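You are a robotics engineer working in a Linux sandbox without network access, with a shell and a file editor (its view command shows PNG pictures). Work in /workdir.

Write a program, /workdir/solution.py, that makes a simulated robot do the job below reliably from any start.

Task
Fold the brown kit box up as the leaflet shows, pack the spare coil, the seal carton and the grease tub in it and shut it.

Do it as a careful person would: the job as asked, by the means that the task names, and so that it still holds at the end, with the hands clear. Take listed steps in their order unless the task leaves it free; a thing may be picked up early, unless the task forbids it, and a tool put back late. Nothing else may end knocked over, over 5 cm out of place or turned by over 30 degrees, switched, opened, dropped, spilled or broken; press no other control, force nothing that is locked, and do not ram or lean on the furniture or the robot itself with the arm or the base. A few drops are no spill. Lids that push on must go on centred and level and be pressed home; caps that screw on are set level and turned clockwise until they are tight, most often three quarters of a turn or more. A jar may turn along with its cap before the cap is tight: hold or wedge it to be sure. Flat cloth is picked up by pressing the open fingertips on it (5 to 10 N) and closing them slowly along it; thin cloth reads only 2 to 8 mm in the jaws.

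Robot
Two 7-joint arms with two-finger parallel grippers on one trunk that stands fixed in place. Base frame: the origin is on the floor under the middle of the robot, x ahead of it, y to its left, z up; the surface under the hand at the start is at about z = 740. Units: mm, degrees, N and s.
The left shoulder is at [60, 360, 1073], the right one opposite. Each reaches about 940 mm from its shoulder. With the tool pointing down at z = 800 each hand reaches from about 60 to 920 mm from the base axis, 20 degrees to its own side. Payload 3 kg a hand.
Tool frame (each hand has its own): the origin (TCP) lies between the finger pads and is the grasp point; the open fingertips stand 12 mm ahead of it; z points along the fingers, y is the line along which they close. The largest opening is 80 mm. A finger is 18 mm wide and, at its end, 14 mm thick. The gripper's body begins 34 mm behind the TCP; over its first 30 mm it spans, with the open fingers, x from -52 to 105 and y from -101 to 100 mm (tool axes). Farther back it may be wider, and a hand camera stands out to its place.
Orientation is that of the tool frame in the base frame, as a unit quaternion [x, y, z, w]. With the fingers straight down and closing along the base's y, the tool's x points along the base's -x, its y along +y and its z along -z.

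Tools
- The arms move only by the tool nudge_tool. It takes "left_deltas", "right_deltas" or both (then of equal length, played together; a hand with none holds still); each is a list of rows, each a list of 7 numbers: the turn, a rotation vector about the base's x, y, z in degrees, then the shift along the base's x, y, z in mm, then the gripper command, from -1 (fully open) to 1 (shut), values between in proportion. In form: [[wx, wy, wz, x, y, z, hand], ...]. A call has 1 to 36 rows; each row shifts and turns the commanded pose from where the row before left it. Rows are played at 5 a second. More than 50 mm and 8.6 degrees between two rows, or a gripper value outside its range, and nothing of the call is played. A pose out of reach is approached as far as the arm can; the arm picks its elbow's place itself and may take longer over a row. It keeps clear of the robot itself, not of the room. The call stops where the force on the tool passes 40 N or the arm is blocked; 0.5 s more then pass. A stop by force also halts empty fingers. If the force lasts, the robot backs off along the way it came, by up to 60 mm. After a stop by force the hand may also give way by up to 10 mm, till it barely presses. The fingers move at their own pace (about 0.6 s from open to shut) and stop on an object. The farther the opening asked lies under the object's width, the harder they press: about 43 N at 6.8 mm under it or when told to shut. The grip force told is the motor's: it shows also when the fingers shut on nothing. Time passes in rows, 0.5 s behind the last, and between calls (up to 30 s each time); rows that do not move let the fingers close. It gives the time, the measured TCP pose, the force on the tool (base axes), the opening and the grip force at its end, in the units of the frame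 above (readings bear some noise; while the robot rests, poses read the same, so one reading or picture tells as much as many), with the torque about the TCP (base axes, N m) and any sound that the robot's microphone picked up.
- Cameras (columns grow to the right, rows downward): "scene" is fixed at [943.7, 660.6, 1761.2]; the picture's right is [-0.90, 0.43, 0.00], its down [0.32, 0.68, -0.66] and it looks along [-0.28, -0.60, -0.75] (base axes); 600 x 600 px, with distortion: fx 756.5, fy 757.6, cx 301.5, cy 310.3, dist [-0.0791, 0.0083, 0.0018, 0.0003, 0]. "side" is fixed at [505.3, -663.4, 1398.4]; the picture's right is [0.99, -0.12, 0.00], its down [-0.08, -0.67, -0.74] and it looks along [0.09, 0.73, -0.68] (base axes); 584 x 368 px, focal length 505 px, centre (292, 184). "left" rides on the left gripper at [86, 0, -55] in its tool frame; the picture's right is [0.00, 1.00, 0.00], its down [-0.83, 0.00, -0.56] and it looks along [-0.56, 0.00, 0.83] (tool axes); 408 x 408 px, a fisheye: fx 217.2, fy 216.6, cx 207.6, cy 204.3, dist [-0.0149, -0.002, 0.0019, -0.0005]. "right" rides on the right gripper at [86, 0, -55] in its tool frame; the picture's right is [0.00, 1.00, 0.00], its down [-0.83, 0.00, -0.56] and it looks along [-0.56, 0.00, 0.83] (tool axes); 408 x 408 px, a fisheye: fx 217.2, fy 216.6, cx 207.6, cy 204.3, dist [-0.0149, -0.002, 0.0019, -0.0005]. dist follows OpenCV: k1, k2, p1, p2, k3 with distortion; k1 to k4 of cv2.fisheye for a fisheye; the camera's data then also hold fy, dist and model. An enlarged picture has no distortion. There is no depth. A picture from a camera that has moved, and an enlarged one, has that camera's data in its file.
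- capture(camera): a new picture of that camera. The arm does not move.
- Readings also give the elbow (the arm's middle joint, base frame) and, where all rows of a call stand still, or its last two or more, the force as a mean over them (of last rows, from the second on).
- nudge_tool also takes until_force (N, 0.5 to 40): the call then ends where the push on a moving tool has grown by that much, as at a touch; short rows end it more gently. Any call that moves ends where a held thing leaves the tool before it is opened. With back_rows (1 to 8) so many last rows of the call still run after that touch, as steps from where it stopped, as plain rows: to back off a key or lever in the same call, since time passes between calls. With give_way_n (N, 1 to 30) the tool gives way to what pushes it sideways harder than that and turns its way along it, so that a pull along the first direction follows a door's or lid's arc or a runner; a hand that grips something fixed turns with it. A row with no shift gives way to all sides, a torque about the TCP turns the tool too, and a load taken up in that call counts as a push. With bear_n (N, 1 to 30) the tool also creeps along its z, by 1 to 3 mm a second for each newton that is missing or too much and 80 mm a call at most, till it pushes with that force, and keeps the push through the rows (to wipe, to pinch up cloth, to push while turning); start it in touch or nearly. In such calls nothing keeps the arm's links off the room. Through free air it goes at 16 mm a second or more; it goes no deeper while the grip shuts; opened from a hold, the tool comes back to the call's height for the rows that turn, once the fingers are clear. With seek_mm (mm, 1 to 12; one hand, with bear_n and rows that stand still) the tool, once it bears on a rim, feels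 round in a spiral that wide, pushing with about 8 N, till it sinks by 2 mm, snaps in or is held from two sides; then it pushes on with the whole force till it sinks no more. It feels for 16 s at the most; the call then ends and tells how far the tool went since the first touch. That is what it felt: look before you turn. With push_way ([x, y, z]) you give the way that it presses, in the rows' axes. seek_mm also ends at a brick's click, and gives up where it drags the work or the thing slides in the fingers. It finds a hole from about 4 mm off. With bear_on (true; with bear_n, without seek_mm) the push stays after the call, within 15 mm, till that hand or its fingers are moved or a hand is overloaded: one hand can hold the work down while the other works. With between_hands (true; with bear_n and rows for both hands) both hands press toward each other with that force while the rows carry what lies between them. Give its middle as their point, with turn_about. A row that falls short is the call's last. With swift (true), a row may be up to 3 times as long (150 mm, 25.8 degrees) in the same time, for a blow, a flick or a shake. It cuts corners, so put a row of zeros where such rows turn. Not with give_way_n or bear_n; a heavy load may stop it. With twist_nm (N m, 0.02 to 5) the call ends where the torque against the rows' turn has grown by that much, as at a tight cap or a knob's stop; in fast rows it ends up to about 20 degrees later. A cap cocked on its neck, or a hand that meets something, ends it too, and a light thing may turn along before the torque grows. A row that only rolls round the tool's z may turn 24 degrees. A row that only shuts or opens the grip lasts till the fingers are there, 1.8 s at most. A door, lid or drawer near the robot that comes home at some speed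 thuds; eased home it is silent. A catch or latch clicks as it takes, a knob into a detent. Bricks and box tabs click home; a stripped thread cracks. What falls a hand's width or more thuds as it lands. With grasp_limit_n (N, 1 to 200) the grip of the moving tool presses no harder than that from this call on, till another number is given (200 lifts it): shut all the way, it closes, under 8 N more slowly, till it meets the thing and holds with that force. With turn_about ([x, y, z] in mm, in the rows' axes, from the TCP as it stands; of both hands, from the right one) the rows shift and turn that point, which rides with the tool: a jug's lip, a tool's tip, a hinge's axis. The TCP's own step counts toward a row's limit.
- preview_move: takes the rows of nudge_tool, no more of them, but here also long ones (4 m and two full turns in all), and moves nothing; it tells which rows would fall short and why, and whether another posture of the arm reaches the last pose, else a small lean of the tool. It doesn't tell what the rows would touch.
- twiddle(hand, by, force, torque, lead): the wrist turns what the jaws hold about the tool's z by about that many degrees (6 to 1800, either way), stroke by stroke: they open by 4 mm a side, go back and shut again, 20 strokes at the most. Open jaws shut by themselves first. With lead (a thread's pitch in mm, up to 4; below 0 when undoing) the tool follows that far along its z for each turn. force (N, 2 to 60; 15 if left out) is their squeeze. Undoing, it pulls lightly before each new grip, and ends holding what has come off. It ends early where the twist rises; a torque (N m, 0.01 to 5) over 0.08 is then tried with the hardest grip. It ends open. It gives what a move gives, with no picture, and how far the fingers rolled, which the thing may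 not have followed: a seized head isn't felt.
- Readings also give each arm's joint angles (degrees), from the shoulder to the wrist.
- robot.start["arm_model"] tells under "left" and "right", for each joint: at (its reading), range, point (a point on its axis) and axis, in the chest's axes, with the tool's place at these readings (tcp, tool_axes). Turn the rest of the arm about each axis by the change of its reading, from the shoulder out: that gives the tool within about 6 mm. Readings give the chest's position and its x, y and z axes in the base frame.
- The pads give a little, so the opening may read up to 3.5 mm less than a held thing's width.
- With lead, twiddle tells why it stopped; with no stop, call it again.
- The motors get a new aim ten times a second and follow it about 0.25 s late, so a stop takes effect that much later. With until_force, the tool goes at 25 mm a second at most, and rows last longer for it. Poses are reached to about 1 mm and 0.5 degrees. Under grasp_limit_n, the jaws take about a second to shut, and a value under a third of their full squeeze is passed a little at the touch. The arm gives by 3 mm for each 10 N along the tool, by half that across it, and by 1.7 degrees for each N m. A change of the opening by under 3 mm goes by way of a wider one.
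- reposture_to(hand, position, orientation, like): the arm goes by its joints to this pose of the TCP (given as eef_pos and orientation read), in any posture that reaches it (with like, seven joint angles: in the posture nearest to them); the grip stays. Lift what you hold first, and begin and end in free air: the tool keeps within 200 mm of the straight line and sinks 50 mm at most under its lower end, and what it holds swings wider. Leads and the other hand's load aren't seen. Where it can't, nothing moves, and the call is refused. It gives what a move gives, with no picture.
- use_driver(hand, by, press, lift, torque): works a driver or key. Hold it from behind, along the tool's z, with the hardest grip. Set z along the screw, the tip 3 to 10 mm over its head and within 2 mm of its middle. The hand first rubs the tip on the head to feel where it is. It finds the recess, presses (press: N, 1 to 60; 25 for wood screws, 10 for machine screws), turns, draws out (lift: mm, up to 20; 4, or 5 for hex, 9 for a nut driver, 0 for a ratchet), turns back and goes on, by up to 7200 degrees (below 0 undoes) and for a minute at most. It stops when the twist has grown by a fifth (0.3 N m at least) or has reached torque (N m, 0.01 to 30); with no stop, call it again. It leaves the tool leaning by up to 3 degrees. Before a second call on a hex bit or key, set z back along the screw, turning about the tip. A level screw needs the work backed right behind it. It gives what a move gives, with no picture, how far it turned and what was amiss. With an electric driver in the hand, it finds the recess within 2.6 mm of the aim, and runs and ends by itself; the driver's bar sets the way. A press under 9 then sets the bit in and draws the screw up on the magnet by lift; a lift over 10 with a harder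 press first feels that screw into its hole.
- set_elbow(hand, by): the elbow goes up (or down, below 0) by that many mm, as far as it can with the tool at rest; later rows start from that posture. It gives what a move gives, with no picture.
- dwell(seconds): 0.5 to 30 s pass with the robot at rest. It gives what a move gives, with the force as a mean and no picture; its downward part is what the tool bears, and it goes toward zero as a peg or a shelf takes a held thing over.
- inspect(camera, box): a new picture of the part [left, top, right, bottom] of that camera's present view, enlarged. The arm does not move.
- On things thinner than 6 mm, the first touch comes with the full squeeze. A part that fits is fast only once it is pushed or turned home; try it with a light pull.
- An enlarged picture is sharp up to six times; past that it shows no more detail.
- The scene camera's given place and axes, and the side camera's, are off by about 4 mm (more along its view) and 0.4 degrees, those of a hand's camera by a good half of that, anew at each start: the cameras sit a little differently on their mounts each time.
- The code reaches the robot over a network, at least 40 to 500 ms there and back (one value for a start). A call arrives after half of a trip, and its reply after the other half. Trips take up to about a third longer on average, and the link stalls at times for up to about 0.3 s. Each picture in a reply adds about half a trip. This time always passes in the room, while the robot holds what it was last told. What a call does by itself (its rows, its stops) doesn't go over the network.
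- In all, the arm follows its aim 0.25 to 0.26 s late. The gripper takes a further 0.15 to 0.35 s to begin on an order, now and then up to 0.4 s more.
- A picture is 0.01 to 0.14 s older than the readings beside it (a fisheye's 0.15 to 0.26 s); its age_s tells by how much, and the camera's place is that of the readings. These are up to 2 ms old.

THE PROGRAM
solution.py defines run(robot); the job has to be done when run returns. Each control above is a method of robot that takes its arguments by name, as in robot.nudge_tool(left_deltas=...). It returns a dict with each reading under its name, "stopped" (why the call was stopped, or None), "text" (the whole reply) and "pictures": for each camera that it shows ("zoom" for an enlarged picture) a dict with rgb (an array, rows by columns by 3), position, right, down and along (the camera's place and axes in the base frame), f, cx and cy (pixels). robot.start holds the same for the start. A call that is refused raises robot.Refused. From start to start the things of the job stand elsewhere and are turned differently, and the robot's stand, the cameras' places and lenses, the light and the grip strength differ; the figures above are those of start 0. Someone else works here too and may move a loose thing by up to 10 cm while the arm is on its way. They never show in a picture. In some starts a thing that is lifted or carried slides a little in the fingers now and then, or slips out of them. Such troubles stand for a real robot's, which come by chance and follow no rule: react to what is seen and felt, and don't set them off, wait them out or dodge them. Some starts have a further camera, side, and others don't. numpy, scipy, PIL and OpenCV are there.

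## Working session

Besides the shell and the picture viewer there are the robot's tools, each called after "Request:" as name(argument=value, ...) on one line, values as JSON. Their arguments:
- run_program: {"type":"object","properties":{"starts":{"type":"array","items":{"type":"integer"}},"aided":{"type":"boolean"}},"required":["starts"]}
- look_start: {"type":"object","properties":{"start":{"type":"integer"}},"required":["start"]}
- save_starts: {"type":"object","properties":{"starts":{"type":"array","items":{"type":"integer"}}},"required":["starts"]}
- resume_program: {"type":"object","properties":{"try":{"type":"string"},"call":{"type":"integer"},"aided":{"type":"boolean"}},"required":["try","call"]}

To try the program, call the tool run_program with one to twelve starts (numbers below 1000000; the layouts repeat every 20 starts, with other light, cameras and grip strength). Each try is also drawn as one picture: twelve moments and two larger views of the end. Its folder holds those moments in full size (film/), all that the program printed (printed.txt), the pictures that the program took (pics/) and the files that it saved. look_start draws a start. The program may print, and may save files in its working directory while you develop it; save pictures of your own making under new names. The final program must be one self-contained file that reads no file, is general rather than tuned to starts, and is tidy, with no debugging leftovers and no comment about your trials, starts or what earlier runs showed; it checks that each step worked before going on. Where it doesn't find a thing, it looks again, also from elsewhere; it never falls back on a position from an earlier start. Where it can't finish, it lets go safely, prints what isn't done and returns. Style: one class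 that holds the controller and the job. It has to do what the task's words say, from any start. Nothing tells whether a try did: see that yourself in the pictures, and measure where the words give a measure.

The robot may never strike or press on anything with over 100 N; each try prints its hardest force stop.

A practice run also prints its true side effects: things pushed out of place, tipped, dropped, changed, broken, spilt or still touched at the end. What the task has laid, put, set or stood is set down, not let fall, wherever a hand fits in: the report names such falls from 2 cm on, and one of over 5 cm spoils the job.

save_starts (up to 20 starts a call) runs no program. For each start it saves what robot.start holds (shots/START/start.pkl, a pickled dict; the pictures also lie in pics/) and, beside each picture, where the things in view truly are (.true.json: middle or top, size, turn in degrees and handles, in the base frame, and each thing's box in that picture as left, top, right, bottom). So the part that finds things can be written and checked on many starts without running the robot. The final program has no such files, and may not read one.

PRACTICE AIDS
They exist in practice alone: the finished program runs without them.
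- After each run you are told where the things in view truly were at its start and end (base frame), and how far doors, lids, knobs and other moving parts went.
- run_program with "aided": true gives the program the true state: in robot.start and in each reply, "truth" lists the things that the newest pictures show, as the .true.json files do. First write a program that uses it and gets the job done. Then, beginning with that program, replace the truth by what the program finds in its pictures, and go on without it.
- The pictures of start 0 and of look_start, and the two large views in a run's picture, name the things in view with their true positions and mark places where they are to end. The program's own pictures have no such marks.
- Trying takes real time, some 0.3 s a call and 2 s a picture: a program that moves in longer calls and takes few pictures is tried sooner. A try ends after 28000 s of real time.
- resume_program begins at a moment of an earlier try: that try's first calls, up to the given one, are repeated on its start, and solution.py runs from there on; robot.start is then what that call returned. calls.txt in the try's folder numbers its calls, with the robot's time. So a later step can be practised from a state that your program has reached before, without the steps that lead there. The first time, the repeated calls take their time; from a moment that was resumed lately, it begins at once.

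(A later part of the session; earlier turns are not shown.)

Request:
run_program(starts=[480,481,482,483,484,485,486,487,488,489,490,491])

```text
start 480: the program ran to its end; ended at 1316 s after 620 calls; force stops 0; side effects: none; picture: runs/066_start480/film.png
truly, at the start (base frame, mm): brown kit box middle [551.0, -33.0, 741.0], turned -101.0 degrees; spare coil middle [527.0, 181.0, 754.0], turned 120.0 degrees; brown kit box inside top [553.0, -34.0, 743.0], turned -101.0 degrees; seal carton middle [693.0, 196.0, 753.0], turned 73.0 degrees; grease tub middle [635.0, -268.0, 754.0], turned 151.0 degrees; brown kit box right back ear middle [619.0, -152.0, 741.0], turned to 0.0 degrees (shut 90.0, open 0.0); brown kit box right lid wing middle [708.0, -160.0, 741.0], turned to 0.0 degrees (shut 90.0, open 0.0); brown kit box right side middle [530.0, -134.0, 741.0], turned to 0.0 degrees (shut 90.0, open 0.0); brown kit box back wall middle [640.0, -51.0, 741.0], turned to -0.0 degrees (shut 90.0, open 0.0); brown kit box lid middle [724.0, -68.0, 741.0], turned to 0.0 degrees (shut 90.0, open 0.0); sprue bush middle [628.0, 407.0, 761.0], turned -90.0 degrees; locating ring middle [538.0, 402.0, 745.0], turned 90.0 degrees; lifting eye middle [688.0, 407.0, 773.0], turned -90.0 degrees; brown kit box right front ear middle [440.0, -116.0, 741.0], turned to -0.0 degrees (shut 90.0, open 0.0); brown kit box lid flap middle [803.0, -84.0, 741.0], turned to 0.0 degrees (shut 90.0, open 0.0); core insert middle [538.0, 465.0, 751.0], turned -90.0 degrees
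truly, at the end (base frame, mm): brown kit box middle [441.0, -4.0, 741.0], turned -90.0 degrees; spare coil middle [481.0, 33.0, 757.0], turned -91.0 degrees; brown kit box inside top [443.0, -4.0, 743.0], turned -90.0 degrees; seal carton middle [417.0, -2.0, 756.0], turned 89.0 degrees; grease tub middle [475.0, -35.0, 756.0], turned 150.0 degrees; brown kit box right lid wing middle [445.0, -80.0, 767.0], turned to 94.3 degrees (shut 90.0, open 0.0); brown kit box right side middle [440.0, -86.0, 763.0], turned to 89.5 degrees (shut 90.0, open 0.0); brown kit box right back ear middle [507.0, -62.0, 763.0], turned to 89.3 degrees (shut 90.0, open 0.0); brown kit box lid middle [448.0, -4.0, 783.0], turned to 93.7 degrees (shut 90.0, open 0.0); brown kit box right front ear middle [375.0, -58.0, 763.0], turned to 89.5 degrees (shut 90.0, open 0.0); brown kit box back wall middle [511.0, -5.0, 763.0], turned to 87.1 degrees (shut 90.0, open 0.0); brown kit box wall top middle [375.0, -4.0, 785.0], turned to 82.6 degrees (shut 90.0, open 0.0); brown kit box lid flap middle [383.0, -4.0, 765.0], turned to 85.8 degrees (shut 90.0, open 0.0); brown kit box inner wall middle [379.0, -4.0, 764.0], turned to 96.3 degrees (shut 90.0, open 0.0); brown kit box front wall middle [372.0, -4.0, 763.0], turned to 89.4 degrees (shut 90.0, open 0.0); locating ring middle [538.0, 402.0, 745.0], turned 90.0 degrees
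truly, parts that move: brown kit box right back ear turns from 90 (shut) to 0 (open) degrees: 0 at the start, -60.8 to 148.7 on the way, 89.3 at the end; brown kit box right lid wing turns from 90 (shut) to 0 (open) degrees: 0 at the start, -0.1 to 161.8 on the way, 94.3 at the end; brown kit box right side turns from 90 (shut) to 0 (open) degrees: 0 at the start, 0 to 155.2 on the way, 89.5 at the end; brown kit box back wall turns from 90 (shut) to 0 (open) degrees: -0 at the start, -1.4 to 90.6 on the way, 87.1 at the end; brown kit box lid turns from 90 (shut) to 0 (open) degrees: 0 at the start, -0.3 to 93.7 on the way, 93.7 at the end; brown kit box right front ear turns from 90 (shut) to 0 (open) degrees: -0 at the start, -60.8 to 150.1 on the way, 89.5 at the end; brown kit box lid flap turns from 90 (shut) to 0 (open) degrees: 0 at the start, 0 to 105.5 on the way, 85.8 at the end; brown kit box left front ear turns from 90 (shut) to 0 (open) degrees: -0 at the start, -58 to 143.9 on the way, 89.5 at the end
The box is folded, packed and shut.

start 481: the program ran to its end; ended at 1399 s after 605 calls; force stops 0; side effects: none; picture: runs/066_start481/film.png
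truly, at the start (base frame, mm): brown kit box middle [390.0, -89.0, 741.0], turned -114.0 degrees; spare coil middle [427.0, 167.0, 754.0], turned -111.0 degrees; brown kit box inside top [391.0, -90.0, 743.0], turned -114.0 degrees; seal carton middle [531.0, 97.0, 753.0], turned -155.0 degrees; grease tub middle [425.0, -312.0, 754.0], turned 148.0 degrees; lifting eye middle [588.0, 257.0, 773.0], turned -90.0 degrees; return spring middle [588.0, 317.0, 769.0], turned -90.0 degrees; sprue bush middle [528.0, 257.0, 761.0], turned -90.0 degrees; return spring middle [588.0, 377.0, 769.0], turned -90.0 degrees; guide pillar middle [528.0, 317.0, 761.0], turned -90.0 degrees; pin holder middle [558.0, 317.0, 754.0], turned -90.0 degrees; brown kit box right lid wing middle [514.0, -248.0, 741.0], turned to 0.0 degrees (shut 90.0, open 0.0); guide pillar middle [528.0, 377.0, 761.0], turned -90.0 degrees; brown kit box lid flap middle [624.0, -195.0, 741.0], turned to 0.0 degrees (shut 90.0, open 0.0); brown kit box lid middle [550.0, -162.0, 741.0], turned to -0.0 degrees (shut 90.0, open 0.0); brown kit box right back ear middle [429.0, -220.0, 741.0], turned to 0.0 degrees (shut 90.0, open 0.0)
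truly, at the end (base frame, mm): brown kit box middle [425.0, -61.0, 741.0], turned -90.0 degrees; spare coil middle [464.0, -25.0, 757.0], turned -92.0 degrees; brown kit box inside top [426.0, -61.0, 743.0], turned -90.0 degrees; seal carton middle [400.0, -60.0, 756.0], turned 89.0 degrees; grease tub middle [458.0, -92.0, 756.0], turned 147.0 degrees; brown kit box left lid wing middle [430.0, 15.0, 767.0], turned to 91.7 degrees (shut 90.0, open 0.0); brown kit box right lid wing middle [429.0, -137.0, 767.0], turned to 94.5 degrees (shut 90.0, open 0.0); brown kit box left side middle [425.0, 20.0, 763.0], turned to 89.8 degrees (shut 90.0, open 0.0); brown kit box right side middle [424.0, -143.0, 763.0], turned to 89.3 degrees (shut 90.0, open 0.0); brown kit box right back ear middle [490.0, -119.0, 763.0], turned to 89.4 degrees (shut 90.0, open 0.0); brown kit box left back ear middle [491.0, -5.0, 763.0], turned to 89.3 degrees (shut 90.0, open 0.0); sprue bush middle [528.0, 257.0, 761.0], turned -90.0 degrees; brown kit box lid middle [432.0, -61.0, 783.0], turned to 93.9 degrees (shut 90.0, open 0.0); brown kit box left front ear middle [359.0, -6.0, 763.0], turned to 89.5 degrees (shut 90.0, open 0.0); brown kit box right front ear middle [358.0, -116.0, 763.0], turned to 89.5 degrees (shut 90.0, open 0.0); locating ring middle [438.0, 252.0, 745.0], turned 90.0 degrees
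truly, parts that move: brown kit box right lid wing turns from 90 (shut) to 0 (open) degrees: 0 at the start, 0 to 161.8 on the way, 94.5 at the end; brown kit box lid flap turns from 90 (shut) to 0 (open) degrees: 0 at the start, 0 to 104.4 on the way, 85.6 at the end; brown kit box lid turns from 90 (shut) to 0 (open) degrees: -0 at the start, -0.2 to 93.9 on the way, 93.9 at the end; brown kit box right back ear turns from 90 (shut) to 0 (open) degrees: 0 at the start, -61.8 to 153.1 on the way, 89.4 at the end; brown kit box back wall turns from 90 (shut) to 0 (open) degrees: -0 at the start, -2.8 to 90.6 on the way, 87.1 at the end; brown kit box right side turns from 90 (shut) to 0 (open) degrees: 0 at the start, 0 to 155.4 on the way, 89.3 at the end; brown kit box left back ear turns from 90 (shut) to 0 (open) degrees: 0 at the start, -65.1 to 152.5 on the way, 89.3 at the end; brown kit box left side turns from 90 (shut) to 0 (open) degrees: 0 at the start, 0 to 156.5 on the way, 89.8 at the end
The box is folded, packed and shut.

start 482: the program ran to its end; ended at 1261 s after 612 calls; force stops 0; side effects: none; picture: runs/066_start482/film.png
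truly, at the start (base frame, mm): brown kit box middle [473.0, -91.0, 741.0], turned -87.0 degrees; spare coil middle [474.0, 64.0, 754.0], turned 155.0 degrees; brown kit box inside top [475.0, -91.0, 743.0], turned -87.0 degrees; seal carton middle [621.0, 98.0, 753.0], turned 0.0 degrees; grease tub middle [370.0, -325.0, 754.0], turned 88.0 degrees; brown kit box right side middle [478.0, -194.0, 741.0], turned to 0.0 degrees (shut 90.0, open 0.0); brown kit box left back ear middle [558.0, 16.0, 741.0], turned to 0.0 degrees (shut 90.0, open 0.0); brown kit box left lid wing middle [647.0, 11.0, 741.0], turned to 0.0 degrees (shut 90.0, open 0.0); brown kit box right back ear middle [568.0, -189.0, 741.0], turned to 0.0 degrees (shut 90.0, open 0.0); brown kit box right front ear middle [385.0, -199.0, 741.0], turned to -0.0 degrees (shut 90.0, open 0.0); brown kit box left side middle [468.0, 12.0, 741.0], turned to 0.0 degrees (shut 90.0, open 0.0); lifting eye middle [588.0, 307.0, 773.0], turned -90.0 degrees; sprue bush middle [528.0, 307.0, 761.0], turned -90.0 degrees; brown kit box back wall middle [564.0, -87.0, 741.0], turned to -0.0 degrees (shut 90.0, open 0.0); brown kit box lid middle [649.0, -82.0, 741.0], turned to 0.0 degrees (shut 90.0, open 0.0); brown kit box right lid wing middle [656.0, -175.0, 741.0], turned to 0.0 degrees (shut 90.0, open 0.0)
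truly, at the end (base frame, mm): brown kit box middle [420.0, -10.0, 741.0], turned -91.0 degrees; spare coil middle [460.0, 26.0, 757.0], turned -90.0 degrees; brown kit box inside top [422.0, -10.0, 743.0], turned -91.0 degrees; grease tub middle [454.0, -41.0, 756.0], turned 87.0 degrees; brown kit box right lid wing middle [424.0, -86.0, 767.0], turned to 94.0 degrees (shut 90.0, open 0.0); brown kit box right side middle [419.0, -92.0, 763.0], turned to 89.3 degrees (shut 90.0, open 0.0); brown kit box right back ear middle [485.0, -68.0, 763.0], turned to 89.3 degrees (shut 90.0, open 0.0); sprue bush middle [528.0, 307.0, 761.0], turned -90.0 degrees; brown kit box lid middle [427.0, -10.0, 783.0], turned to 93.9 degrees (shut 90.0, open 0.0); lifting eye middle [588.0, 307.0, 773.0], turned -90.0 degrees; brown kit box right front ear middle [354.0, -64.0, 763.0], turned to 89.5 degrees (shut 90.0, open 0.0); brown kit box back wall middle [490.0, -11.0, 763.0], turned to 87.1 degrees (shut 90.0, open 0.0); guide pillar middle [528.0, 367.0, 761.0], turned -90.0 degrees; locating ring middle [438.0, 302.0, 745.0], turned 90.0 degrees; brown kit box wall top middle [354.0, -9.0, 785.0], turned to 83.5 degrees (shut 90.0, open 0.0); core insert middle [438.0, 365.0, 751.0], turned -90.0 degrees
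truly, parts that move: brown kit box right side turns from 90 (shut) to 0 (open) degrees: 0 at the start, 0 to 155.9 on the way, 89.3 at the end; brown kit box left back ear turns from 90 (shut) to 0 (open) degrees: 0 at the start, -54.6 to 148 on the way, 89.3 at the end; brown kit box left lid wing turns from 90 (shut) to 0 (open) degrees: 0 at the start, -0.1 to 161.2 on the way, 91.5 at the end; brown kit box right back ear turns from 90 (shut) to 0 (open) degrees: 0 at the start, -63.1 to 152.1 on the way, 89.3 at the end; brown kit box right front ear turns from 90 (shut) to 0 (open) degrees: -0 at the start, -63.1 to 147.7 on the way, 89.5 at the end; brown kit box left side turns from 90 (shut) to 0 (open) degrees: 0 at the start, -0.1 to 153.3 on the way, 89.7 at the end; brown kit box back wall turns from 90 (shut) to 0 (open) degrees: -0 at the start, -2.4 to 90.6 on the way, 87.1 at the end; brown kit box lid turns from 90 (shut) to 0 (open) degrees: 0 at the start, -0.2 to 93.9 on the way, 93.9 at the end
The box is folded, packed and shut.

start 483: the program ran to its end; ended at 1362 s after 601 calls; force stops 0; side effects: none; picture: runs/066_start483/film.png
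truly, at the start (base frame, mm): brown kit box middle [412.0, -26.0, 741.0], turned -23.0 degrees; spare coil middle [663.0, 337.0, 754.0], turned 160.0 degrees; brown kit box inside top [413.0, -24.0, 743.0], turned -23.0 degrees; seal carton middle [359.0, 291.0, 753.0], turned 37.0 degrees; grease tub middle [563.0, -177.0, 754.0], turned 168.0 degrees; brown kit box lid flap middle [511.0, 212.0, 741.0], turned to 0.0 degrees (shut 90.0, open 0.0); brown kit box lid middle [480.0, 137.0, 741.0], turned to 0.0 degrees (shut 90.0, open 0.0); brown kit box left lid wing middle [395.0, 175.0, 741.0], turned to 0.0 degrees (shut 90.0, open 0.0); sprue bush middle [528.0, 407.0, 761.0], turned -90.0 degrees; brown kit box right lid wing middle [567.0, 104.0, 741.0], turned to 0.0 degrees (shut 90.0, open 0.0); lifting eye middle [588.0, 407.0, 773.0], turned -90.0 degrees; locating ring middle [438.0, 402.0, 745.0], turned 90.0 degrees; brown kit box back wall middle [447.0, 58.0, 741.0], turned to -0.0 degrees (shut 90.0, open 0.0); brown kit box right front ear middle [471.0, -151.0, 741.0], turned to -0.0 degrees (shut 90.0, open 0.0); brown kit box right side middle [507.0, -65.0, 741.0], turned to 0.0 degrees (shut 90.0, open 0.0); brown kit box left back ear middle [352.0, 97.0, 741.0], turned to 0.0 degrees (shut 90.0, open 0.0)
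truly, at the end (base frame, mm): brown kit box middle [432.0, 0.0, 741.0], turned -89.0 degrees; spare coil middle [454.0, 36.0, 757.0], turned -96.0 degrees; brown kit box inside top [434.0, 0.0, 743.0], turned -89.0 degrees; seal carton middle [399.0, -2.0, 756.0], turned 91.0 degrees; grease tub middle [467.0, -31.0, 756.0], turned 79.0 degrees; brown kit box right lid wing middle [438.0, -76.0, 767.0], turned to 93.3 degrees (shut 90.0, open 0.0); brown kit box right side middle [434.0, -82.0, 763.0], turned to 89.3 degrees (shut 90.0, open 0.0); brown kit box right back ear middle [499.0, -56.0, 763.0], turned to 89.4 degrees (shut 90.0, open 0.0); brown kit box lid middle [439.0, 0.0, 783.0], turned to 93.9 degrees (shut 90.0, open 0.0); brown kit box right front ear middle [367.0, -56.0, 763.0], turned to 89.5 degrees (shut 90.0, open 0.0); brown kit box back wall middle [502.0, 1.0, 763.0], turned to 87.1 degrees (shut 90.0, open 0.0); brown kit box wall top middle [366.0, -1.0, 785.0], turned to 87.1 degrees (shut 90.0, open 0.0); brown kit box lid flap middle [374.0, -1.0, 765.0], turned to 85.6 degrees (shut 90.0, open 0.0); sprue bush middle [528.0, 407.0, 761.0], turned -90.0 degrees; brown kit box inner wall middle [370.0, -1.0, 764.0], turned to 92.0 degrees (shut 90.0, open 0.0); brown kit box front wall middle [363.0, -1.0, 763.0], turned to 89.3 degrees (shut 90.0, open 0.0)
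truly, parts that move: brown kit box lid flap turns from 90 (shut) to 0 (open) degrees: 0 at the start, 0 to 105.4 on the way, 85.6 at the end; brown kit box lid turns from 90 (shut) to 0 (open) degrees: 0 at the start, -0.9 to 93.9 on the way, 93.9 at the end; brown kit box left lid wing turns from 90 (shut) to 0 (open) degrees: 0 at the start, -0.1 to 159.4 on the way, 91.2 at the end; brown kit box right lid wing turns from 90 (shut) to 0 (open) degrees: 0 at the start, 0 to 159.9 on the way, 93.3 at the end; brown kit box back wall turns from 90 (shut) to 0 (open) degrees: -0 at the start, -2.7 to 90.6 on the way, 87.1 at the end; brown kit box right front ear turns from 90 (shut) to 0 (open) degrees: -0 at the start, -59 to 149 on the way, 89.5 at the end; brown kit box right side turns from 90 (shut) to 0 (open) degrees: 0 at the start, 0 to 154.6 on the way, 89.3 at the end; brown kit box left back ear turns from 90 (shut) to 0 (open) degrees: 0 at the start, -62.5 to 152.1 on the way, 89.3 at the end
The box is folded, packed and shut.

start 484: the program ran to its end; ended at 1401 s after 615 calls; force stops 0; side effects: none; picture: runs/066_start484/film.png
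truly, at the start (base frame, mm): brown kit box middle [573.0, 26.0, 741.0], turned -104.0 degrees; spare coil middle [573.0, 183.0, 754.0], turned 146.0 degrees; brown kit box inside top [575.0, 26.0, 743.0], turned -104.0 degrees; seal carton middle [719.0, 180.0, 753.0], turned -41.0 degrees; grease tub middle [629.0, -245.0, 754.0], turned 106.0 degrees; brown kit box left front ear middle [508.0, 148.0, 741.0], turned to -0.0 degrees (shut 90.0, open 0.0); locating ring middle [538.0, 352.0, 745.0], turned 90.0 degrees; sprue bush middle [628.0, 357.0, 761.0], turned -90.0 degrees; brown kit box left side middle [598.0, 126.0, 741.0], turned to 0.0 degrees (shut 90.0, open 0.0); spacer block middle [443.0, 407.0, 757.0], turned -90.0 degrees; core insert middle [538.0, 415.0, 751.0], turned -90.0 degrees; lifting eye middle [688.0, 357.0, 773.0], turned -90.0 degrees; brown kit box wall top middle [461.0, 54.0, 741.0], turned to -0.0 degrees (shut 90.0, open 0.0); brown kit box front wall middle [485.0, 48.0, 741.0], turned to -0.0 degrees (shut 90.0, open 0.0); brown kit box inner wall middle [437.0, 60.0, 741.0], turned to 0.0 degrees (shut 90.0, open 0.0); guide pillar middle [628.0, 417.0, 761.0], turned -90.0 degrees
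truly, at the end (base frame, mm): brown kit box middle [445.0, -3.0, 741.0], turned -89.0 degrees; spare coil middle [484.0, 35.0, 757.0], turned -89.0 degrees; brown kit box inside top [447.0, -3.0, 743.0], turned -89.0 degrees; seal carton middle [421.0, -1.0, 756.0], turned 91.0 degrees; grease tub middle [479.0, -32.0, 756.0], turned 106.0 degrees; brown kit box right lid wing middle [451.0, -79.0, 767.0], turned to 93.3 degrees (shut 90.0, open 0.0); brown kit box right side middle [446.0, -85.0, 763.0], turned to 89.3 degrees (shut 90.0, open 0.0); brown kit box right back ear middle [512.0, -59.0, 763.0], turned to 89.4 degrees (shut 90.0, open 0.0); brown kit box lid middle [452.0, -3.0, 783.0], turned to 93.9 degrees (shut 90.0, open 0.0); brown kit box right front ear middle [380.0, -59.0, 763.0], turned to 89.5 degrees (shut 90.0, open 0.0); brown kit box back wall middle [515.0, -2.0, 763.0], turned to 87.1 degrees (shut 90.0, open 0.0); brown kit box wall top middle [379.0, -4.0, 785.0], turned to 84.7 degrees (shut 90.0, open 0.0); locating ring middle [538.0, 352.0, 745.0], turned 90.0 degrees; brown kit box lid flap middle [387.0, -4.0, 765.0], turned to 85.6 degrees (shut 90.0, open 0.0); brown kit box inner wall middle [383.0, -4.0, 764.0], turned to 94.3 degrees (shut 90.0, open 0.0); brown kit box front wall middle [375.0, -4.0, 763.0], turned to 89.3 degrees (shut 90.0, open 0.0)
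truly, parts that move: brown kit box left front ear turns from 90 (shut) to 0 (open) degrees: -0 at the start, -63 to 148.9 on the way, 89.5 at the end; brown kit box left side turns from 90 (shut) to 0 (open) degrees: 0 at the start, 0 to 156.2 on the way, 89.6 at the end; brown kit box wall top turns from 90 (shut) to 0 (open) degrees: -0 at the start, -0.3 to 97.8 on the way, 84.7 at the end; brown kit box front wall turns from 90 (shut) to 0 (open) degrees: -0 at the start, -0.1 to 90.6 on the way, 89.3 at the end; brown kit box inner wall turns from 90 (shut) to 0 (open) degrees: 0 at the start, -1.4 to 109.1 on the way, 94.3 at the end; brown kit box right side turns from 90 (shut) to 0 (open) degrees: 0 at the start, 0 to 154.9 on the way, 89.3 at the end; brown kit box right front ear turns from 90 (shut) to 0 (open) degrees: -0 at the start, -60 to 152.3 on the way, 89.5 at the end; brown kit box right back ear turns from 90 (shut) to 0 (open) degrees: 0 at the start, -59.9 to 153.2 on the way, 89.4 at the end
The box is folded, packed and shut.

start 485: the program ran to its end; ended at 1243 s after 580 calls; force stops 0; side effects: none; picture: runs/066_start485/film.png
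truly, at the start (base frame, mm): brown kit box middle [458.0, -85.0, 741.0], turned -102.0 degrees; spare coil middle [360.0, 112.0, 754.0], turned 30.0 degrees; brown kit box inside top [459.0, -85.0, 743.0], turned -102.0 degrees; seal carton middle [637.0, 60.0, 753.0], turned 18.0 degrees; grease tub middle [516.0, -310.0, 754.0], turned 111.0 degrees; brown kit box right side middle [436.0, -186.0, 741.0], turned to 0.0 degrees (shut 90.0, open 0.0); brown kit box right back ear middle [524.0, -205.0, 741.0], turned to 0.0 degrees (shut 90.0, open 0.0); brown kit box right front ear middle [345.0, -166.0, 741.0], turned to -0.0 degrees (shut 90.0, open 0.0); lifting eye middle [588.0, 257.0, 773.0], turned -90.0 degrees; brown kit box right lid wing middle [613.0, -214.0, 741.0], turned to 0.0 degrees (shut 90.0, open 0.0); sprue bush middle [528.0, 257.0, 761.0], turned -90.0 degrees; brown kit box left back ear middle [567.0, -3.0, 741.0], turned to 0.0 degrees (shut 90.0, open 0.0); brown kit box back wall middle [546.0, -104.0, 741.0], turned to -0.0 degrees (shut 90.0, open 0.0); brown kit box left side middle [479.0, 16.0, 741.0], turned to 0.0 degrees (shut 90.0, open 0.0); brown kit box front wall middle [369.0, -66.0, 741.0], turned to -0.0 degrees (shut 90.0, open 0.0); return spring middle [588.0, 317.0, 769.0], turned -90.0 degrees
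truly, at the end (base frame, mm): brown kit box middle [422.0, -66.0, 741.0], turned -90.0 degrees; spare coil middle [463.0, -29.0, 757.0], turned -91.0 degrees; brown kit box inside top [424.0, -66.0, 743.0], turned -90.0 degrees; seal carton middle [397.0, -63.0, 756.0], turned -91.0 degrees; brown kit box left lid wing middle [427.0, 10.0, 767.0], turned to 93.0 degrees (shut 90.0, open 0.0); brown kit box right lid wing middle [426.0, -142.0, 767.0], turned to 93.5 degrees (shut 90.0, open 0.0); brown kit box left side middle [422.0, 15.0, 763.0], turned to 89.6 degrees (shut 90.0, open 0.0); brown kit box right side middle [422.0, -148.0, 763.0], turned to 89.3 degrees (shut 90.0, open 0.0); brown kit box right back ear middle [488.0, -124.0, 763.0], turned to 89.4 degrees (shut 90.0, open 0.0); brown kit box left back ear middle [488.0, -9.0, 763.0], turned to 89.3 degrees (shut 90.0, open 0.0); brown kit box lid middle [429.0, -66.0, 783.0], turned to 93.8 degrees (shut 90.0, open 0.0); sprue bush middle [528.0, 257.0, 761.0], turned -90.0 degrees; brown kit box left front ear middle [356.0, -11.0, 763.0], turned to 89.5 degrees (shut 90.0, open 0.0); brown kit box right front ear middle [356.0, -121.0, 763.0], turned to 89.5 degrees (shut 90.0, open 0.0); locating ring middle [438.0, 252.0, 745.0], turned 90.0 degrees; brown kit box back wall middle [492.0, -67.0, 763.0], turned to 87.1 degrees (shut 90.0, open 0.0)
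truly, parts that move: brown kit box right side turns from 90 (shut) to 0 (open) degrees: 0 at the start, 0 to 156.4 on the way, 89.3 at the end; brown kit box right back ear turns from 90 (shut) to 0 (open) degrees: 0 at the start, -64.9 to 152.2 on the way, 89.4 at the end; brown kit box right front ear turns from 90 (shut) to 0 (open) degrees: -0 at the start, -63.5 to 146.2 on the way, 89.5 at the end; brown kit box right lid wing turns from 90 (shut) to 0 (open) degrees: 0 at the start, -0.1 to 160.5 on the way, 93.5 at the end; brown kit box left back ear turns from 90 (shut) to 0 (open) degrees: 0 at the start, -64.3 to 151.8 on the way, 89.3 at the end; brown kit box back wall turns from 90 (shut) to 0 (open) degrees: -0 at the start, -2.5 to 90.6 on the way, 87.1 at the end; brown kit box left side turns from 90 (shut) to 0 (open) degrees: 0 at the start, 0 to 156.2 on the way, 89.6 at the end; brown kit box front wall turns from 90 (shut) to 0 (open) degrees: -0 at the start, -0.1 to 90.6 on the way, 89.3 at the end
The box is folded, packed and shut.

start 486: the program ran to its end; ended at 1188 s after 588 calls; force stops 0; side effects: none; picture: runs/066_start486/film.png
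truly, at the start (base frame, mm): brown kit box middle [501.0, -19.0, 741.0], turned -81.0 degrees; spare coil middle [555.0, 274.0, 754.0], turned -129.0 degrees; brown kit box inside top [503.0, -19.0, 743.0], turned -81.0 degrees; seal carton middle [448.0, 188.0, 753.0], turned 98.0 degrees; grease tub middle [731.0, -208.0, 754.0], turned 0.0 degrees; lifting eye middle [688.0, 357.0, 773.0], turned -90.0 degrees; sprue bush middle [628.0, 357.0, 761.0], turned -90.0 degrees; return spring middle [688.0, 417.0, 769.0], turned -90.0 degrees; locating ring middle [538.0, 352.0, 745.0], turned 90.0 degrees; guide pillar middle [628.0, 417.0, 761.0], turned -90.0 degrees; brown kit box left lid wing middle [664.0, 100.0, 741.0], turned to 0.0 degrees (shut 90.0, open 0.0); pin holder middle [658.0, 417.0, 754.0], turned -90.0 degrees; brown kit box left back ear middle [575.0, 96.0, 741.0], turned to 0.0 degrees (shut 90.0, open 0.0); brown kit box right back ear middle [605.0, -107.0, 741.0], turned to 0.0 degrees (shut 90.0, open 0.0); core insert middle [538.0, 415.0, 751.0], turned -90.0 degrees; brown kit box right side middle [516.0, -121.0, 741.0], turned to 0.0 degrees (shut 90.0, open 0.0)
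truly, at the end (base frame, mm): brown kit box middle [444.0, -5.0, 741.0], turned -90.0 degrees; spare coil middle [481.0, 33.0, 757.0], turned -90.0 degrees; brown kit box inside top [446.0, -5.0, 743.0], turned -90.0 degrees; seal carton middle [419.0, -3.0, 756.0], turned -91.0 degrees; grease tub middle [477.0, -35.0, 756.0], turned 0.0 degrees; brown kit box right lid wing middle [448.0, -80.0, 767.0], turned to 95.4 degrees (shut 90.0, open 0.0); brown kit box right side middle [444.0, -86.0, 763.0], turned to 89.3 degrees (shut 90.0, open 0.0); brown kit box right back ear middle [510.0, -62.0, 763.0], turned to 89.3 degrees (shut 90.0, open 0.0); brown kit box lid middle [451.0, -5.0, 783.0], turned to 94.1 degrees (shut 90.0, open 0.0); brown kit box right front ear middle [378.0, -59.0, 763.0], turned to 89.5 degrees (shut 90.0, open 0.0); brown kit box back wall middle [514.0, -5.0, 763.0], turned to 87.2 degrees (shut 90.0, open 0.0); brown kit box wall top middle [378.0, -4.0, 785.0], turned to 84.0 degrees (shut 90.0, open 0.0); locating ring middle [538.0, 352.0, 745.0], turned 90.0 degrees; brown kit box lid flap middle [386.0, -4.0, 765.0], turned to 85.5 degrees (shut 90.0, open 0.0); spacer block middle [443.0, 407.0, 757.0], turned -90.0 degrees; brown kit box inner wall middle [382.0, -4.0, 764.0], turned to 95.0 degrees (shut 90.0, open 0.0)
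truly, parts that move: brown kit box left lid wing turns from 90 (shut) to 0 (open) degrees: 0 at the start, -0.1 to 159 on the way, 91.7 at the end; brown kit box left back ear turns from 90 (shut) to 0 (open) degrees: 0 at the start, -63.7 to 150.7 on the way, 89.3 at the end; brown kit box right back ear turns from 90 (shut) to 0 (open) degrees: 0 at the start, -66 to 152.2 on the way, 89.3 at the end; brown kit box right side turns from 90 (shut) to 0 (open) degrees: 0 at the start, 0 to 156.8 on the way, 89.3 at the end; brown kit box right front ear turns from 90 (shut) to 0 (open) degrees: -0 at the start, -64.5 to 152.4 on the way, 89.5 at the end; brown kit box left side turns from 90 (shut) to 0 (open) degrees: 0 at the start, 0 to 156.1 on the way, 89.7 at the end; brown kit box left front ear turns from 90 (shut) to 0 (open) degrees: -0 at the start, -63.7 to 147.2 on the way, 89.5 at the end; brown kit box front wall turns from 90 (shut) to 0 (open) degrees: -0 at the start, -0.1 to 90.6 on the way, 89.3 at the end
The box is folded, packed and shut.

start 487: the program ran to its end; ended at 1668 s after 727 calls; force stops 0; side effects: none; picture: runs/066_start487/film.png
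truly, at the start (base frame, mm): brown kit box middle [469.0, 36.0, 741.0], turned -83.0 degrees; spare coil middle [591.0, 187.0, 754.0], turned -26.0 degrees; brown kit box inside top [471.0, 36.0, 743.0], turned -83.0 degrees; seal carton middle [377.0, 203.0, 753.0], turned -110.0 degrees; grease tub middle [458.0, -159.0, 754.0], turned 169.0 degrees; sprue bush middle [528.0, 307.0, 761.0], turned -90.0 degrees; locating ring middle [438.0, 302.0, 745.0], turned 90.0 degrees; lifting eye middle [588.0, 307.0, 773.0], turned -90.0 degrees; guide pillar middle [528.0, 367.0, 761.0], turned -90.0 degrees; core insert middle [438.0, 365.0, 751.0], turned -90.0 degrees; return spring middle [588.0, 367.0, 769.0], turned -90.0 degrees; spacer block middle [343.0, 357.0, 757.0], turned -90.0 degrees; pin holder middle [558.0, 367.0, 754.0], turned -90.0 degrees; guide pillar middle [528.0, 427.0, 761.0], turned -90.0 degrees; brown kit box left side middle [456.0, 138.0, 741.0], turned to 0.0 degrees (shut 90.0, open 0.0); core insert middle [438.0, 427.0, 751.0], turned -90.0 degrees
truly, at the end (base frame, mm): brown kit box middle [403.0, -13.0, 741.0], turned -91.0 degrees; spare coil middle [436.0, 24.0, 765.0], turned -2.0 degrees; brown kit box inside top [405.0, -13.0, 743.0], turned -91.0 degrees; seal carton middle [380.0, -12.0, 756.0], turned -91.0 degrees; grease tub middle [440.0, -44.0, 756.0], turned 78.0 degrees; sprue bush middle [528.0, 307.0, 761.0], turned -90.0 degrees; lifting eye middle [588.0, 307.0, 773.0], turned -90.0 degrees; guide pillar middle [528.0, 367.0, 761.0], turned -90.0 degrees; locating ring middle [438.0, 302.0, 745.0], turned 90.0 degrees; core insert middle [438.0, 365.0, 751.0], turned -90.0 degrees; return spring middle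 [588.0, 367.0, 769.0], turned -90.0 degrees; pin holder middle [558.0, 367.0, 754.0], turned -90.0 degrees; guide pillar middle [528.0, 427.0, 761.0], turned -90.0 degrees; spacer block middle [343.0, 357.0, 757.0], turned -90.0 degrees; return spring middle [588.0, 427.0, 769.0], turned -90.0 degrees; core insert middle [438.0, 427.0, 751.0], turned -90.0 degrees
truly, parts that move: brown kit box left side turns from 90 (shut) to 0 (open) degrees: 0 at the start, 0 to 155.7 on the way, 89.8 at the end; brown kit box left back ear turns from 90 (shut) to 0 (open) degrees: 0 at the start, -62.6 to 152.2 on the way, 89.3 at the end; brown kit box right side turns from 90 (shut) to 0 (open) degrees: 0 at the start, 0 to 156.1 on the way, 89 at the end; brown kit box left front ear turns from 90 (shut) to 0 (open) degrees: -0 at the start, -62.6 to 148.1 on the way, 89.5 at the end; brown kit box right front ear turns from 90 (shut) to 0 (open) degrees: -0 at the start, -64 to 148.4 on the way, 89.5 at the end; brown kit box left lid wing turns from 90 (shut) to 0 (open) degrees: 0 at the start, -0.1 to 161.3 on the way, 92 at the end; brown kit box lid turns from 90 (shut) to 0 (open) degrees: -0 at the start, -0.5 to 86.6 on the way, 85.7 at the end; brown kit box back wall turns from 90 (shut) to 0 (open) degrees: -0 at the start, -3 to 90.6 on the way, 86.3 at the end
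The job is not done. Could not press the lid home, nor do what follows it: 3 tries have failed.

start 488: the program ran to its end; ended at 1351 s after 630 calls; force stops 0; side effects: none; picture: runs/066_start488/film.png
truly, at the start (base frame, mm): brown kit box middle [548.0, 44.0, 741.0], turned -120.0 degrees; spare coil middle [686.0, 206.0, 754.0], turned 122.0 degrees; brown kit box inside top [550.0, 43.0, 743.0], turned -120.0 degrees; seal carton middle [546.0, 239.0, 753.0], turned 4.0 degrees; grease tub middle [505.0, -140.0, 754.0], turned -63.0 degrees; sprue bush middle [628.0, 357.0, 761.0], turned -90.0 degrees; lifting eye middle [688.0, 357.0, 773.0], turned -90.0 degrees; locating ring middle [538.0, 352.0, 745.0], turned 90.0 degrees; guide pillar middle [628.0, 417.0, 761.0], turned -90.0 degrees; core insert middle [538.0, 415.0, 751.0], turned -90.0 degrees; return spring middle [688.0, 417.0, 769.0], turned -90.0 degrees; brown kit box left front ear middle [519.0, 179.0, 741.0], turned to -0.0 degrees (shut 90.0, open 0.0); pin holder middle [658.0, 417.0, 754.0], turned -90.0 degrees; brown kit box right back ear middle [575.0, -91.0, 741.0], turned to 0.0 degrees (shut 90.0, open 0.0); spacer block middle [443.0, 407.0, 757.0], turned -90.0 degrees; brown kit box right side middle [497.0, -46.0, 741.0], turned to 0.0 degrees (shut 90.0, open 0.0)
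truly, at the end (base frame, mm): brown kit box middle [447.0, -2.0, 741.0], turned -90.0 degrees; spare coil middle [481.0, 36.0, 757.0], turned 90.0 degrees; brown kit box inside top [448.0, -2.0, 743.0], turned -90.0 degrees; seal carton middle [422.0, 1.0, 756.0], turned -91.0 degrees; grease tub middle [481.0, -33.0, 756.0], turned -153.0 degrees; brown kit box right lid wing middle [452.0, -78.0, 767.0], turned to 94.1 degrees (shut 90.0, open 0.0); brown kit box right side middle [447.0, -84.0, 763.0], turned to 89.3 degrees (shut 90.0, open 0.0); brown kit box right back ear middle [513.0, -59.0, 763.0], turned to 89.3 degrees (shut 90.0, open 0.0); brown kit box lid middle [454.0, -2.0, 783.0], turned to 94.0 degrees (shut 90.0, open 0.0); brown kit box right front ear middle [381.0, -57.0, 763.0], turned to 89.5 degrees (shut 90.0, open 0.0); brown kit box back wall middle [517.0, -2.0, 763.0], turned to 87.2 degrees (shut 90.0, open 0.0); brown kit box wall top middle [381.0, -3.0, 785.0], turned to 86.1 degrees (shut 90.0, open 0.0); locating ring middle [538.0, 352.0, 745.0], turned 90.0 degrees; brown kit box lid flap middle [389.0, -3.0, 765.0], turned to 85.5 degrees (shut 90.0, open 0.0); brown kit box inner wall middle [384.0, -3.0, 764.0], turned to 92.9 degrees (shut 90.0, open 0.0); spacer block middle [443.0, 407.0, 757.0], turned -90.0 degrees
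truly, parts that move: brown kit box left front ear turns from 90 (shut) to 0 (open) degrees: -0 at the start, -55.7 to 147.4 on the way, 89.5 at the end; brown kit box right back ear turns from 90 (shut) to 0 (open) degrees: 0 at the start, -62.3 to 149.6 on the way, 89.3 at the end; brown kit box right side turns from 90 (shut) to 0 (open) degrees: 0 at the start, 0 to 155.6 on the way, 89.3 at the end; brown kit box inner wall turns from 90 (shut) to 0 (open) degrees: 0 at the start, -1.5 to 108.4 on the way, 92.9 at the end; brown kit box wall top turns from 90 (shut) to 0 (open) degrees: -0 at the start, -0.5 to 97.7 on the way, 86.1 at the end; brown kit box front wall turns from 90 (shut) to 0 (open) degrees: -0 at the start, -0.1 to 90.6 on the way, 89.3 at the end; brown kit box left side turns from 90 (shut) to 0 (open) degrees: 0 at the start, -0.1 to 153.6 on the way, 89.9 at the end; brown kit box right lid wing turns from 90 (shut) to 0 (open) degrees: 0 at the start, -0.1 to 161.6 on the way, 94.1 at the end
The box is folded, packed and shut.

start 489: the program ran to its end; ended at 1356 s after 604 calls; force stops 0; side effects: none; picture: runs/066_start489/film.png
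truly, at the start (base frame, mm): brown kit box middle [448.0, -30.0, 741.0], turned -119.0 degrees; spare coil middle [700.0, 80.0, 754.0], turned -46.0 degrees; brown kit box inside top [450.0, -31.0, 743.0], turned -119.0 degrees; seal carton middle [676.0, 196.0, 753.0], turned 65.0 degrees; grease tub middle [482.0, -263.0, 754.0], turned 146.0 degrees; brown kit box right back ear middle [478.0, -163.0, 741.0], turned to 0.0 degrees (shut 90.0, open 0.0); brown kit box right lid wing middle [561.0, -197.0, 741.0], turned to 0.0 degrees (shut 90.0, open 0.0); brown kit box back wall middle [528.0, -73.0, 741.0], turned to -0.0 degrees (shut 90.0, open 0.0); brown kit box right side middle [399.0, -121.0, 741.0], turned to 0.0 degrees (shut 90.0, open 0.0); brown kit box lid middle [603.0, -114.0, 741.0], turned to -0.0 degrees (shut 90.0, open 0.0); brown kit box lid flap middle [674.0, -153.0, 741.0], turned to 0.0 degrees (shut 90.0, open 0.0); brown kit box left front ear middle [416.0, 105.0, 741.0], turned to -0.0 degrees (shut 90.0, open 0.0); brown kit box left side middle [498.0, 61.0, 741.0], turned to 0.0 degrees (shut 90.0, open 0.0); brown kit box left back ear middle [577.0, 17.0, 741.0], turned to 0.0 degrees (shut 90.0, open 0.0); brown kit box left lid wing middle [650.0, -34.0, 741.0], turned to 0.0 degrees (shut 90.0, open 0.0); brown kit box right front ear middle [317.0, -76.0, 741.0], turned to -0.0 degrees (shut 90.0, open 0.0)
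truly, at the end (base frame, mm): brown kit box middle [425.0, -4.0, 741.0], turned -91.0 degrees; spare coil middle [455.0, 37.0, 757.0], turned 90.0 degrees; brown kit box inside top [426.0, -4.0, 743.0], turned -91.0 degrees; seal carton middle [400.0, -2.0, 756.0], turned -92.0 degrees; grease tub middle [460.0, -34.0, 756.0], turned 144.0 degrees; brown kit box right lid wing middle [428.0, -80.0, 767.0], turned to 94.0 degrees (shut 90.0, open 0.0); brown kit box right side middle [423.0, -86.0, 763.0], turned to 89.6 degrees (shut 90.0, open 0.0); brown kit box right back ear middle [489.0, -63.0, 763.0], turned to 89.3 degrees (shut 90.0, open 0.0); brown kit box lid middle [432.0, -4.0, 783.0], turned to 94.1 degrees (shut 90.0, open 0.0); brown kit box right front ear middle [357.0, -57.0, 763.0], turned to 89.5 degrees (shut 90.0, open 0.0); brown kit box back wall middle [495.0, -5.0, 763.0], turned to 87.1 degrees (shut 90.0, open 0.0); locating ring middle [488.0, 352.0, 745.0], turned 90.0 degrees; sprue bush middle [578.0, 357.0, 761.0], turned -90.0 degrees; brown kit box wall top middle [359.0, -2.0, 785.0], turned to 85.7 degrees (shut 90.0, open 0.0); brown kit box lid flap middle [367.0, -3.0, 765.0], turned to 85.4 degrees (shut 90.0, open 0.0); brown kit box inner wall middle [362.0, -3.0, 764.0], turned to 93.3 degrees (shut 90.0, open 0.0)
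truly, parts that move: brown kit box right back ear turns from 90 (shut) to 0 (open) degrees: 0 at the start, -63.1 to 151.7 on the way, 89.3 at the end; brown kit box right lid wing turns from 90 (shut) to 0 (open) degrees: 0 at the start, -0.1 to 161.2 on the way, 94 at the end; brown kit box back wall turns from 90 (shut) to 0 (open) degrees: -0 at the start, -1.8 to 90.6 on the way, 87.1 at the end; brown kit box right side turns from 90 (shut) to 0 (open) degrees: 0 at the start, 0 to 155.8 on the way, 89.6 at the end; brown kit box lid turns from 90 (shut) to 0 (open) degrees: -0 at the start, -0.3 to 94.1 on the way, 94.1 at the end; brown kit box lid flap turns from 90 (shut) to 0 (open) degrees: 0 at the start, 0 to 101.7 on the way, 85.4 at the end; brown kit box left front ear turns from 90 (shut) to 0 (open) degrees: -0 at the start, -64 to 146.4 on the way, 89.5 at the end; brown kit box left side turns from 90 (shut) to 0 (open) degrees: 0 at the start, 0 to 156.2 on the way, 89.8 at the end
The box is folded, packed and shut.

start 490: the program ran to its end; ended at 1481 s after 660 calls; force stops 1, the hardest at 40 N; side effects: none; picture: runs/066_start490/film.png
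truly, at the start (base frame, mm): brown kit box middle [515.0, -59.0, 741.0], turned -95.0 degrees; spare coil middle [565.0, 164.0, 754.0], turned -142.0 degrees; brown kit box inside top [517.0, -60.0, 743.0], turned -95.0 degrees; seal carton middle [715.0, 163.0, 753.0], turned 172.0 degrees; grease tub middle [574.0, -288.0, 754.0], turned 76.0 degrees; sprue bush middle [628.0, 307.0, 761.0], turned -90.0 degrees; lifting eye middle [688.0, 307.0, 773.0], turned -90.0 degrees; guide pillar middle [628.0, 367.0, 761.0], turned -90.0 degrees; return spring middle [688.0, 367.0, 769.0], turned -90.0 degrees; locating ring middle [538.0, 302.0, 745.0], turned 90.0 degrees; pin holder middle [658.0, 367.0, 754.0], turned -90.0 degrees; core insert middle [538.0, 365.0, 751.0], turned -90.0 degrees; guide pillar middle [628.0, 427.0, 761.0], turned -90.0 degrees; return spring middle [688.0, 427.0, 769.0], turned -90.0 degrees; core insert middle [538.0, 427.0, 751.0], turned -90.0 degrees; spacer block middle [443.0, 357.0, 757.0], turned -90.0 degrees
truly, at the end (base frame, mm): brown kit box middle [449.0, -12.0, 741.0], turned -89.0 degrees; spare coil middle [479.0, 26.0, 757.0], turned 91.0 degrees; brown kit box inside top [451.0, -12.0, 743.0], turned -89.0 degrees; grease tub middle [485.0, -43.0, 756.0], turned 77.0 degrees; brown kit box right lid wing middle [455.0, -87.0, 767.0], turned to 94.2 degrees (shut 90.0, open 0.0); brown kit box right side middle [450.0, -93.0, 763.0], turned to 89.3 degrees (shut 90.0, open 0.0); brown kit box right back ear middle [516.0, -68.0, 763.0], turned to 89.3 degrees (shut 90.0, open 0.0); brown kit box lid middle [456.0, -12.0, 783.0], turned to 93.8 degrees (shut 90.0, open 0.0); brown kit box right front ear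 middle [384.0, -67.0, 763.0], turned to 89.5 degrees (shut 90.0, open 0.0); spacer block middle [443.0, 357.0, 757.0], turned -90.0 degrees; brown kit box back wall middle [519.0, -11.0, 763.0], turned to 87.1 degrees (shut 90.0, open 0.0); locating ring middle [538.0, 302.0, 745.0], turned 90.0 degrees; brown kit box wall top middle [383.0, -12.0, 785.0], turned to 84.7 degrees (shut 90.0, open 0.0); core insert middle [538.0, 365.0, 751.0], turned -90.0 degrees; brown kit box lid flap middle [391.0, -12.0, 765.0], turned to 85.7 degrees (shut 90.0, open 0.0); brown kit box inner wall middle [387.0, -12.0, 764.0], turned to 94.3 degrees (shut 90.0, open 0.0)
truly, parts that move: brown kit box right side turns from 90 (shut) to 0 (open) degrees: 0 at the start, 0 to 154.2 on the way, 89.3 at the end; brown kit box right front ear turns from 90 (shut) to 0 (open) degrees: -0 at the start, -57.8 to 150.7 on the way, 89.5 at the end; brown kit box right back ear turns from 90 (shut) to 0 (open) degrees: 0 at the start, -57.7 to 149 on the way, 89.3 at the end; brown kit box front wall turns from 90 (shut) to 0 (open) degrees: -0 at the start, -0.1 to 90.7 on the way, 89.3 at the end; brown kit box left front ear turns from 90 (shut) to 0 (open) degrees: -0 at the start, -61.4 to 145.8 on the way, 89.5 at the end; brown kit box left side turns from 90 (shut) to 0 (open) degrees: 0 at the start, -0.1 to 155.3 on the way, 89.6 at the end; brown kit box wall top turns from 90 (shut) to 0 (open) degrees: -0 at the start, -0 to 97.9 on the way, 84.7 at the end; brown kit box left back ear turns from 90 (shut) to 0 (open) degrees: 0 at the start, -61.4 to 148.5 on the way, 89.3 at the end
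The box is folded, packed and shut.

start 491: the program ran to its end; ended at 1479 s after 693 calls; force stops 0; side effects: none; picture: runs/066_start491/film.png
truly, at the start (base frame, mm): brown kit box middle [622.0, -6.0, 741.0], turned -156.0 degrees; spare coil middle [424.0, 155.0, 754.0], turned -179.0 degrees; brown kit box inside top [622.0, -8.0, 743.0], turned -156.0 degrees; seal carton middle [663.0, 307.0, 753.0], turned 137.0 degrees; grease tub middle [458.0, -99.0, 754.0], turned -92.0 degrees; sprue bush middle [628.0, 407.0, 761.0], turned -90.0 degrees; locating ring middle [538.0, 402.0, 745.0], turned 90.0 degrees; core insert middle [538.0, 465.0, 751.0], turned -90.0 degrees; lifting eye middle [688.0, 407.0, 773.0], turned -90.0 degrees; spacer block middle [443.0, 457.0, 757.0], turned -90.0 degrees; guide pillar middle [628.0, 467.0, 761.0], turned -90.0 degrees; return spring middle [688.0, 467.0, 769.0], turned -90.0 degrees; pin holder middle [658.0, 467.0, 754.0], turned -90.0 degrees; core insert middle [538.0, 527.0, 751.0], turned -90.0 degrees; brown kit box right lid wing middle [611.0, -208.0, 741.0], turned to 0.0 degrees (shut 90.0, open 0.0); brown kit box lid middle [695.0, -167.0, 741.0], turned to 0.0 degrees (shut 90.0, open 0.0)
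truly, at the end (base frame, mm): brown kit box middle [441.0, 8.0, 741.0], turned -90.0 degrees; spare coil middle [475.0, 42.0, 757.0], turned 90.0 degrees; brown kit box inside top [443.0, 8.0, 743.0], turned -90.0 degrees; grease tub middle [476.0, -23.0, 756.0], turned 178.0 degrees; brown kit box right lid wing middle [445.0, -69.0, 766.0], turned to 92.9 degrees (shut 90.0, open 0.0); brown kit box right side middle [440.0, -74.0, 763.0], turned to 89.5 degrees (shut 90.0, open 0.0); brown kit box right back ear middle [507.0, -50.0, 763.0], turned to 89.3 degrees (shut 90.0, open 0.0); brown kit box lid middle [448.0, 8.0, 783.0], turned to 94.5 degrees (shut 90.0, open 0.0); brown kit box right front ear middle [375.0, -47.0, 763.0], turned to 89.5 degrees (shut 90.0, open 0.0); brown kit box back wall middle [511.0, 7.0, 763.0], turned to 87.2 degrees (shut 90.0, open 0.0); brown kit box wall top middle [375.0, 8.0, 785.0], turned to 84.0 degrees (shut 90.0, open 0.0); brown kit box lid flap middle [383.0, 8.0, 764.0], turned to 85.1 degrees (shut 90.0, open 0.0); brown kit box inner wall middle [379.0, 8.0, 764.0], turned to 95.0 degrees (shut 90.0, open 0.0); brown kit box front wall middle [371.0, 8.0, 763.0], turned to 89.3 degrees (shut 90.0, open 0.0); locating ring middle [538.0, 402.0, 745.0], turned 90.0 degrees; brown kit box left back ear middle [507.0, 65.0, 763.0], turned to 89.3 degrees (shut 90.0, open 0.0)
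truly, parts that move: brown kit box right lid wing turns from 90 (shut) to 0 (open) degrees: 0 at the start, 0 to 159.5 on the way, 92.9 at the end; brown kit box lid turns from 90 (shut) to 0 (open) degrees: 0 at the start, -0.3 to 94.5 on the way, 94.5 at the end; brown kit box right back ear turns from 90 (shut) to 0 (open) degrees: 0 at the start, -58.3 to 150 on the way, 89.3 at the end; brown kit box inner wall turns from 90 (shut) to 0 (open) degrees: 0 at the start, -0.8 to 108.9 on the way, 95 at the end; brown kit box wall top turns from 90 (shut) to 0 (open) degrees: -0 at the start, -0.1 to 97.7 on the way, 84 at the end; brown kit box right side turns from 90 (shut) to 0 (open) degrees: 0 at the start, 0 to 154.4 on the way, 89.5 at the end; brown kit box front wall turns from 90 (shut) to 0 (open) degrees: -0 at the start, -0.1 to 90.7 on the way, 89.3 at the end; brown kit box right front ear turns from 90 (shut) to 0 (open) degrees: -0 at the start, -58.3 to 149.2 on the way, 89.5 at the end
The box is folded, packed and shut.
```

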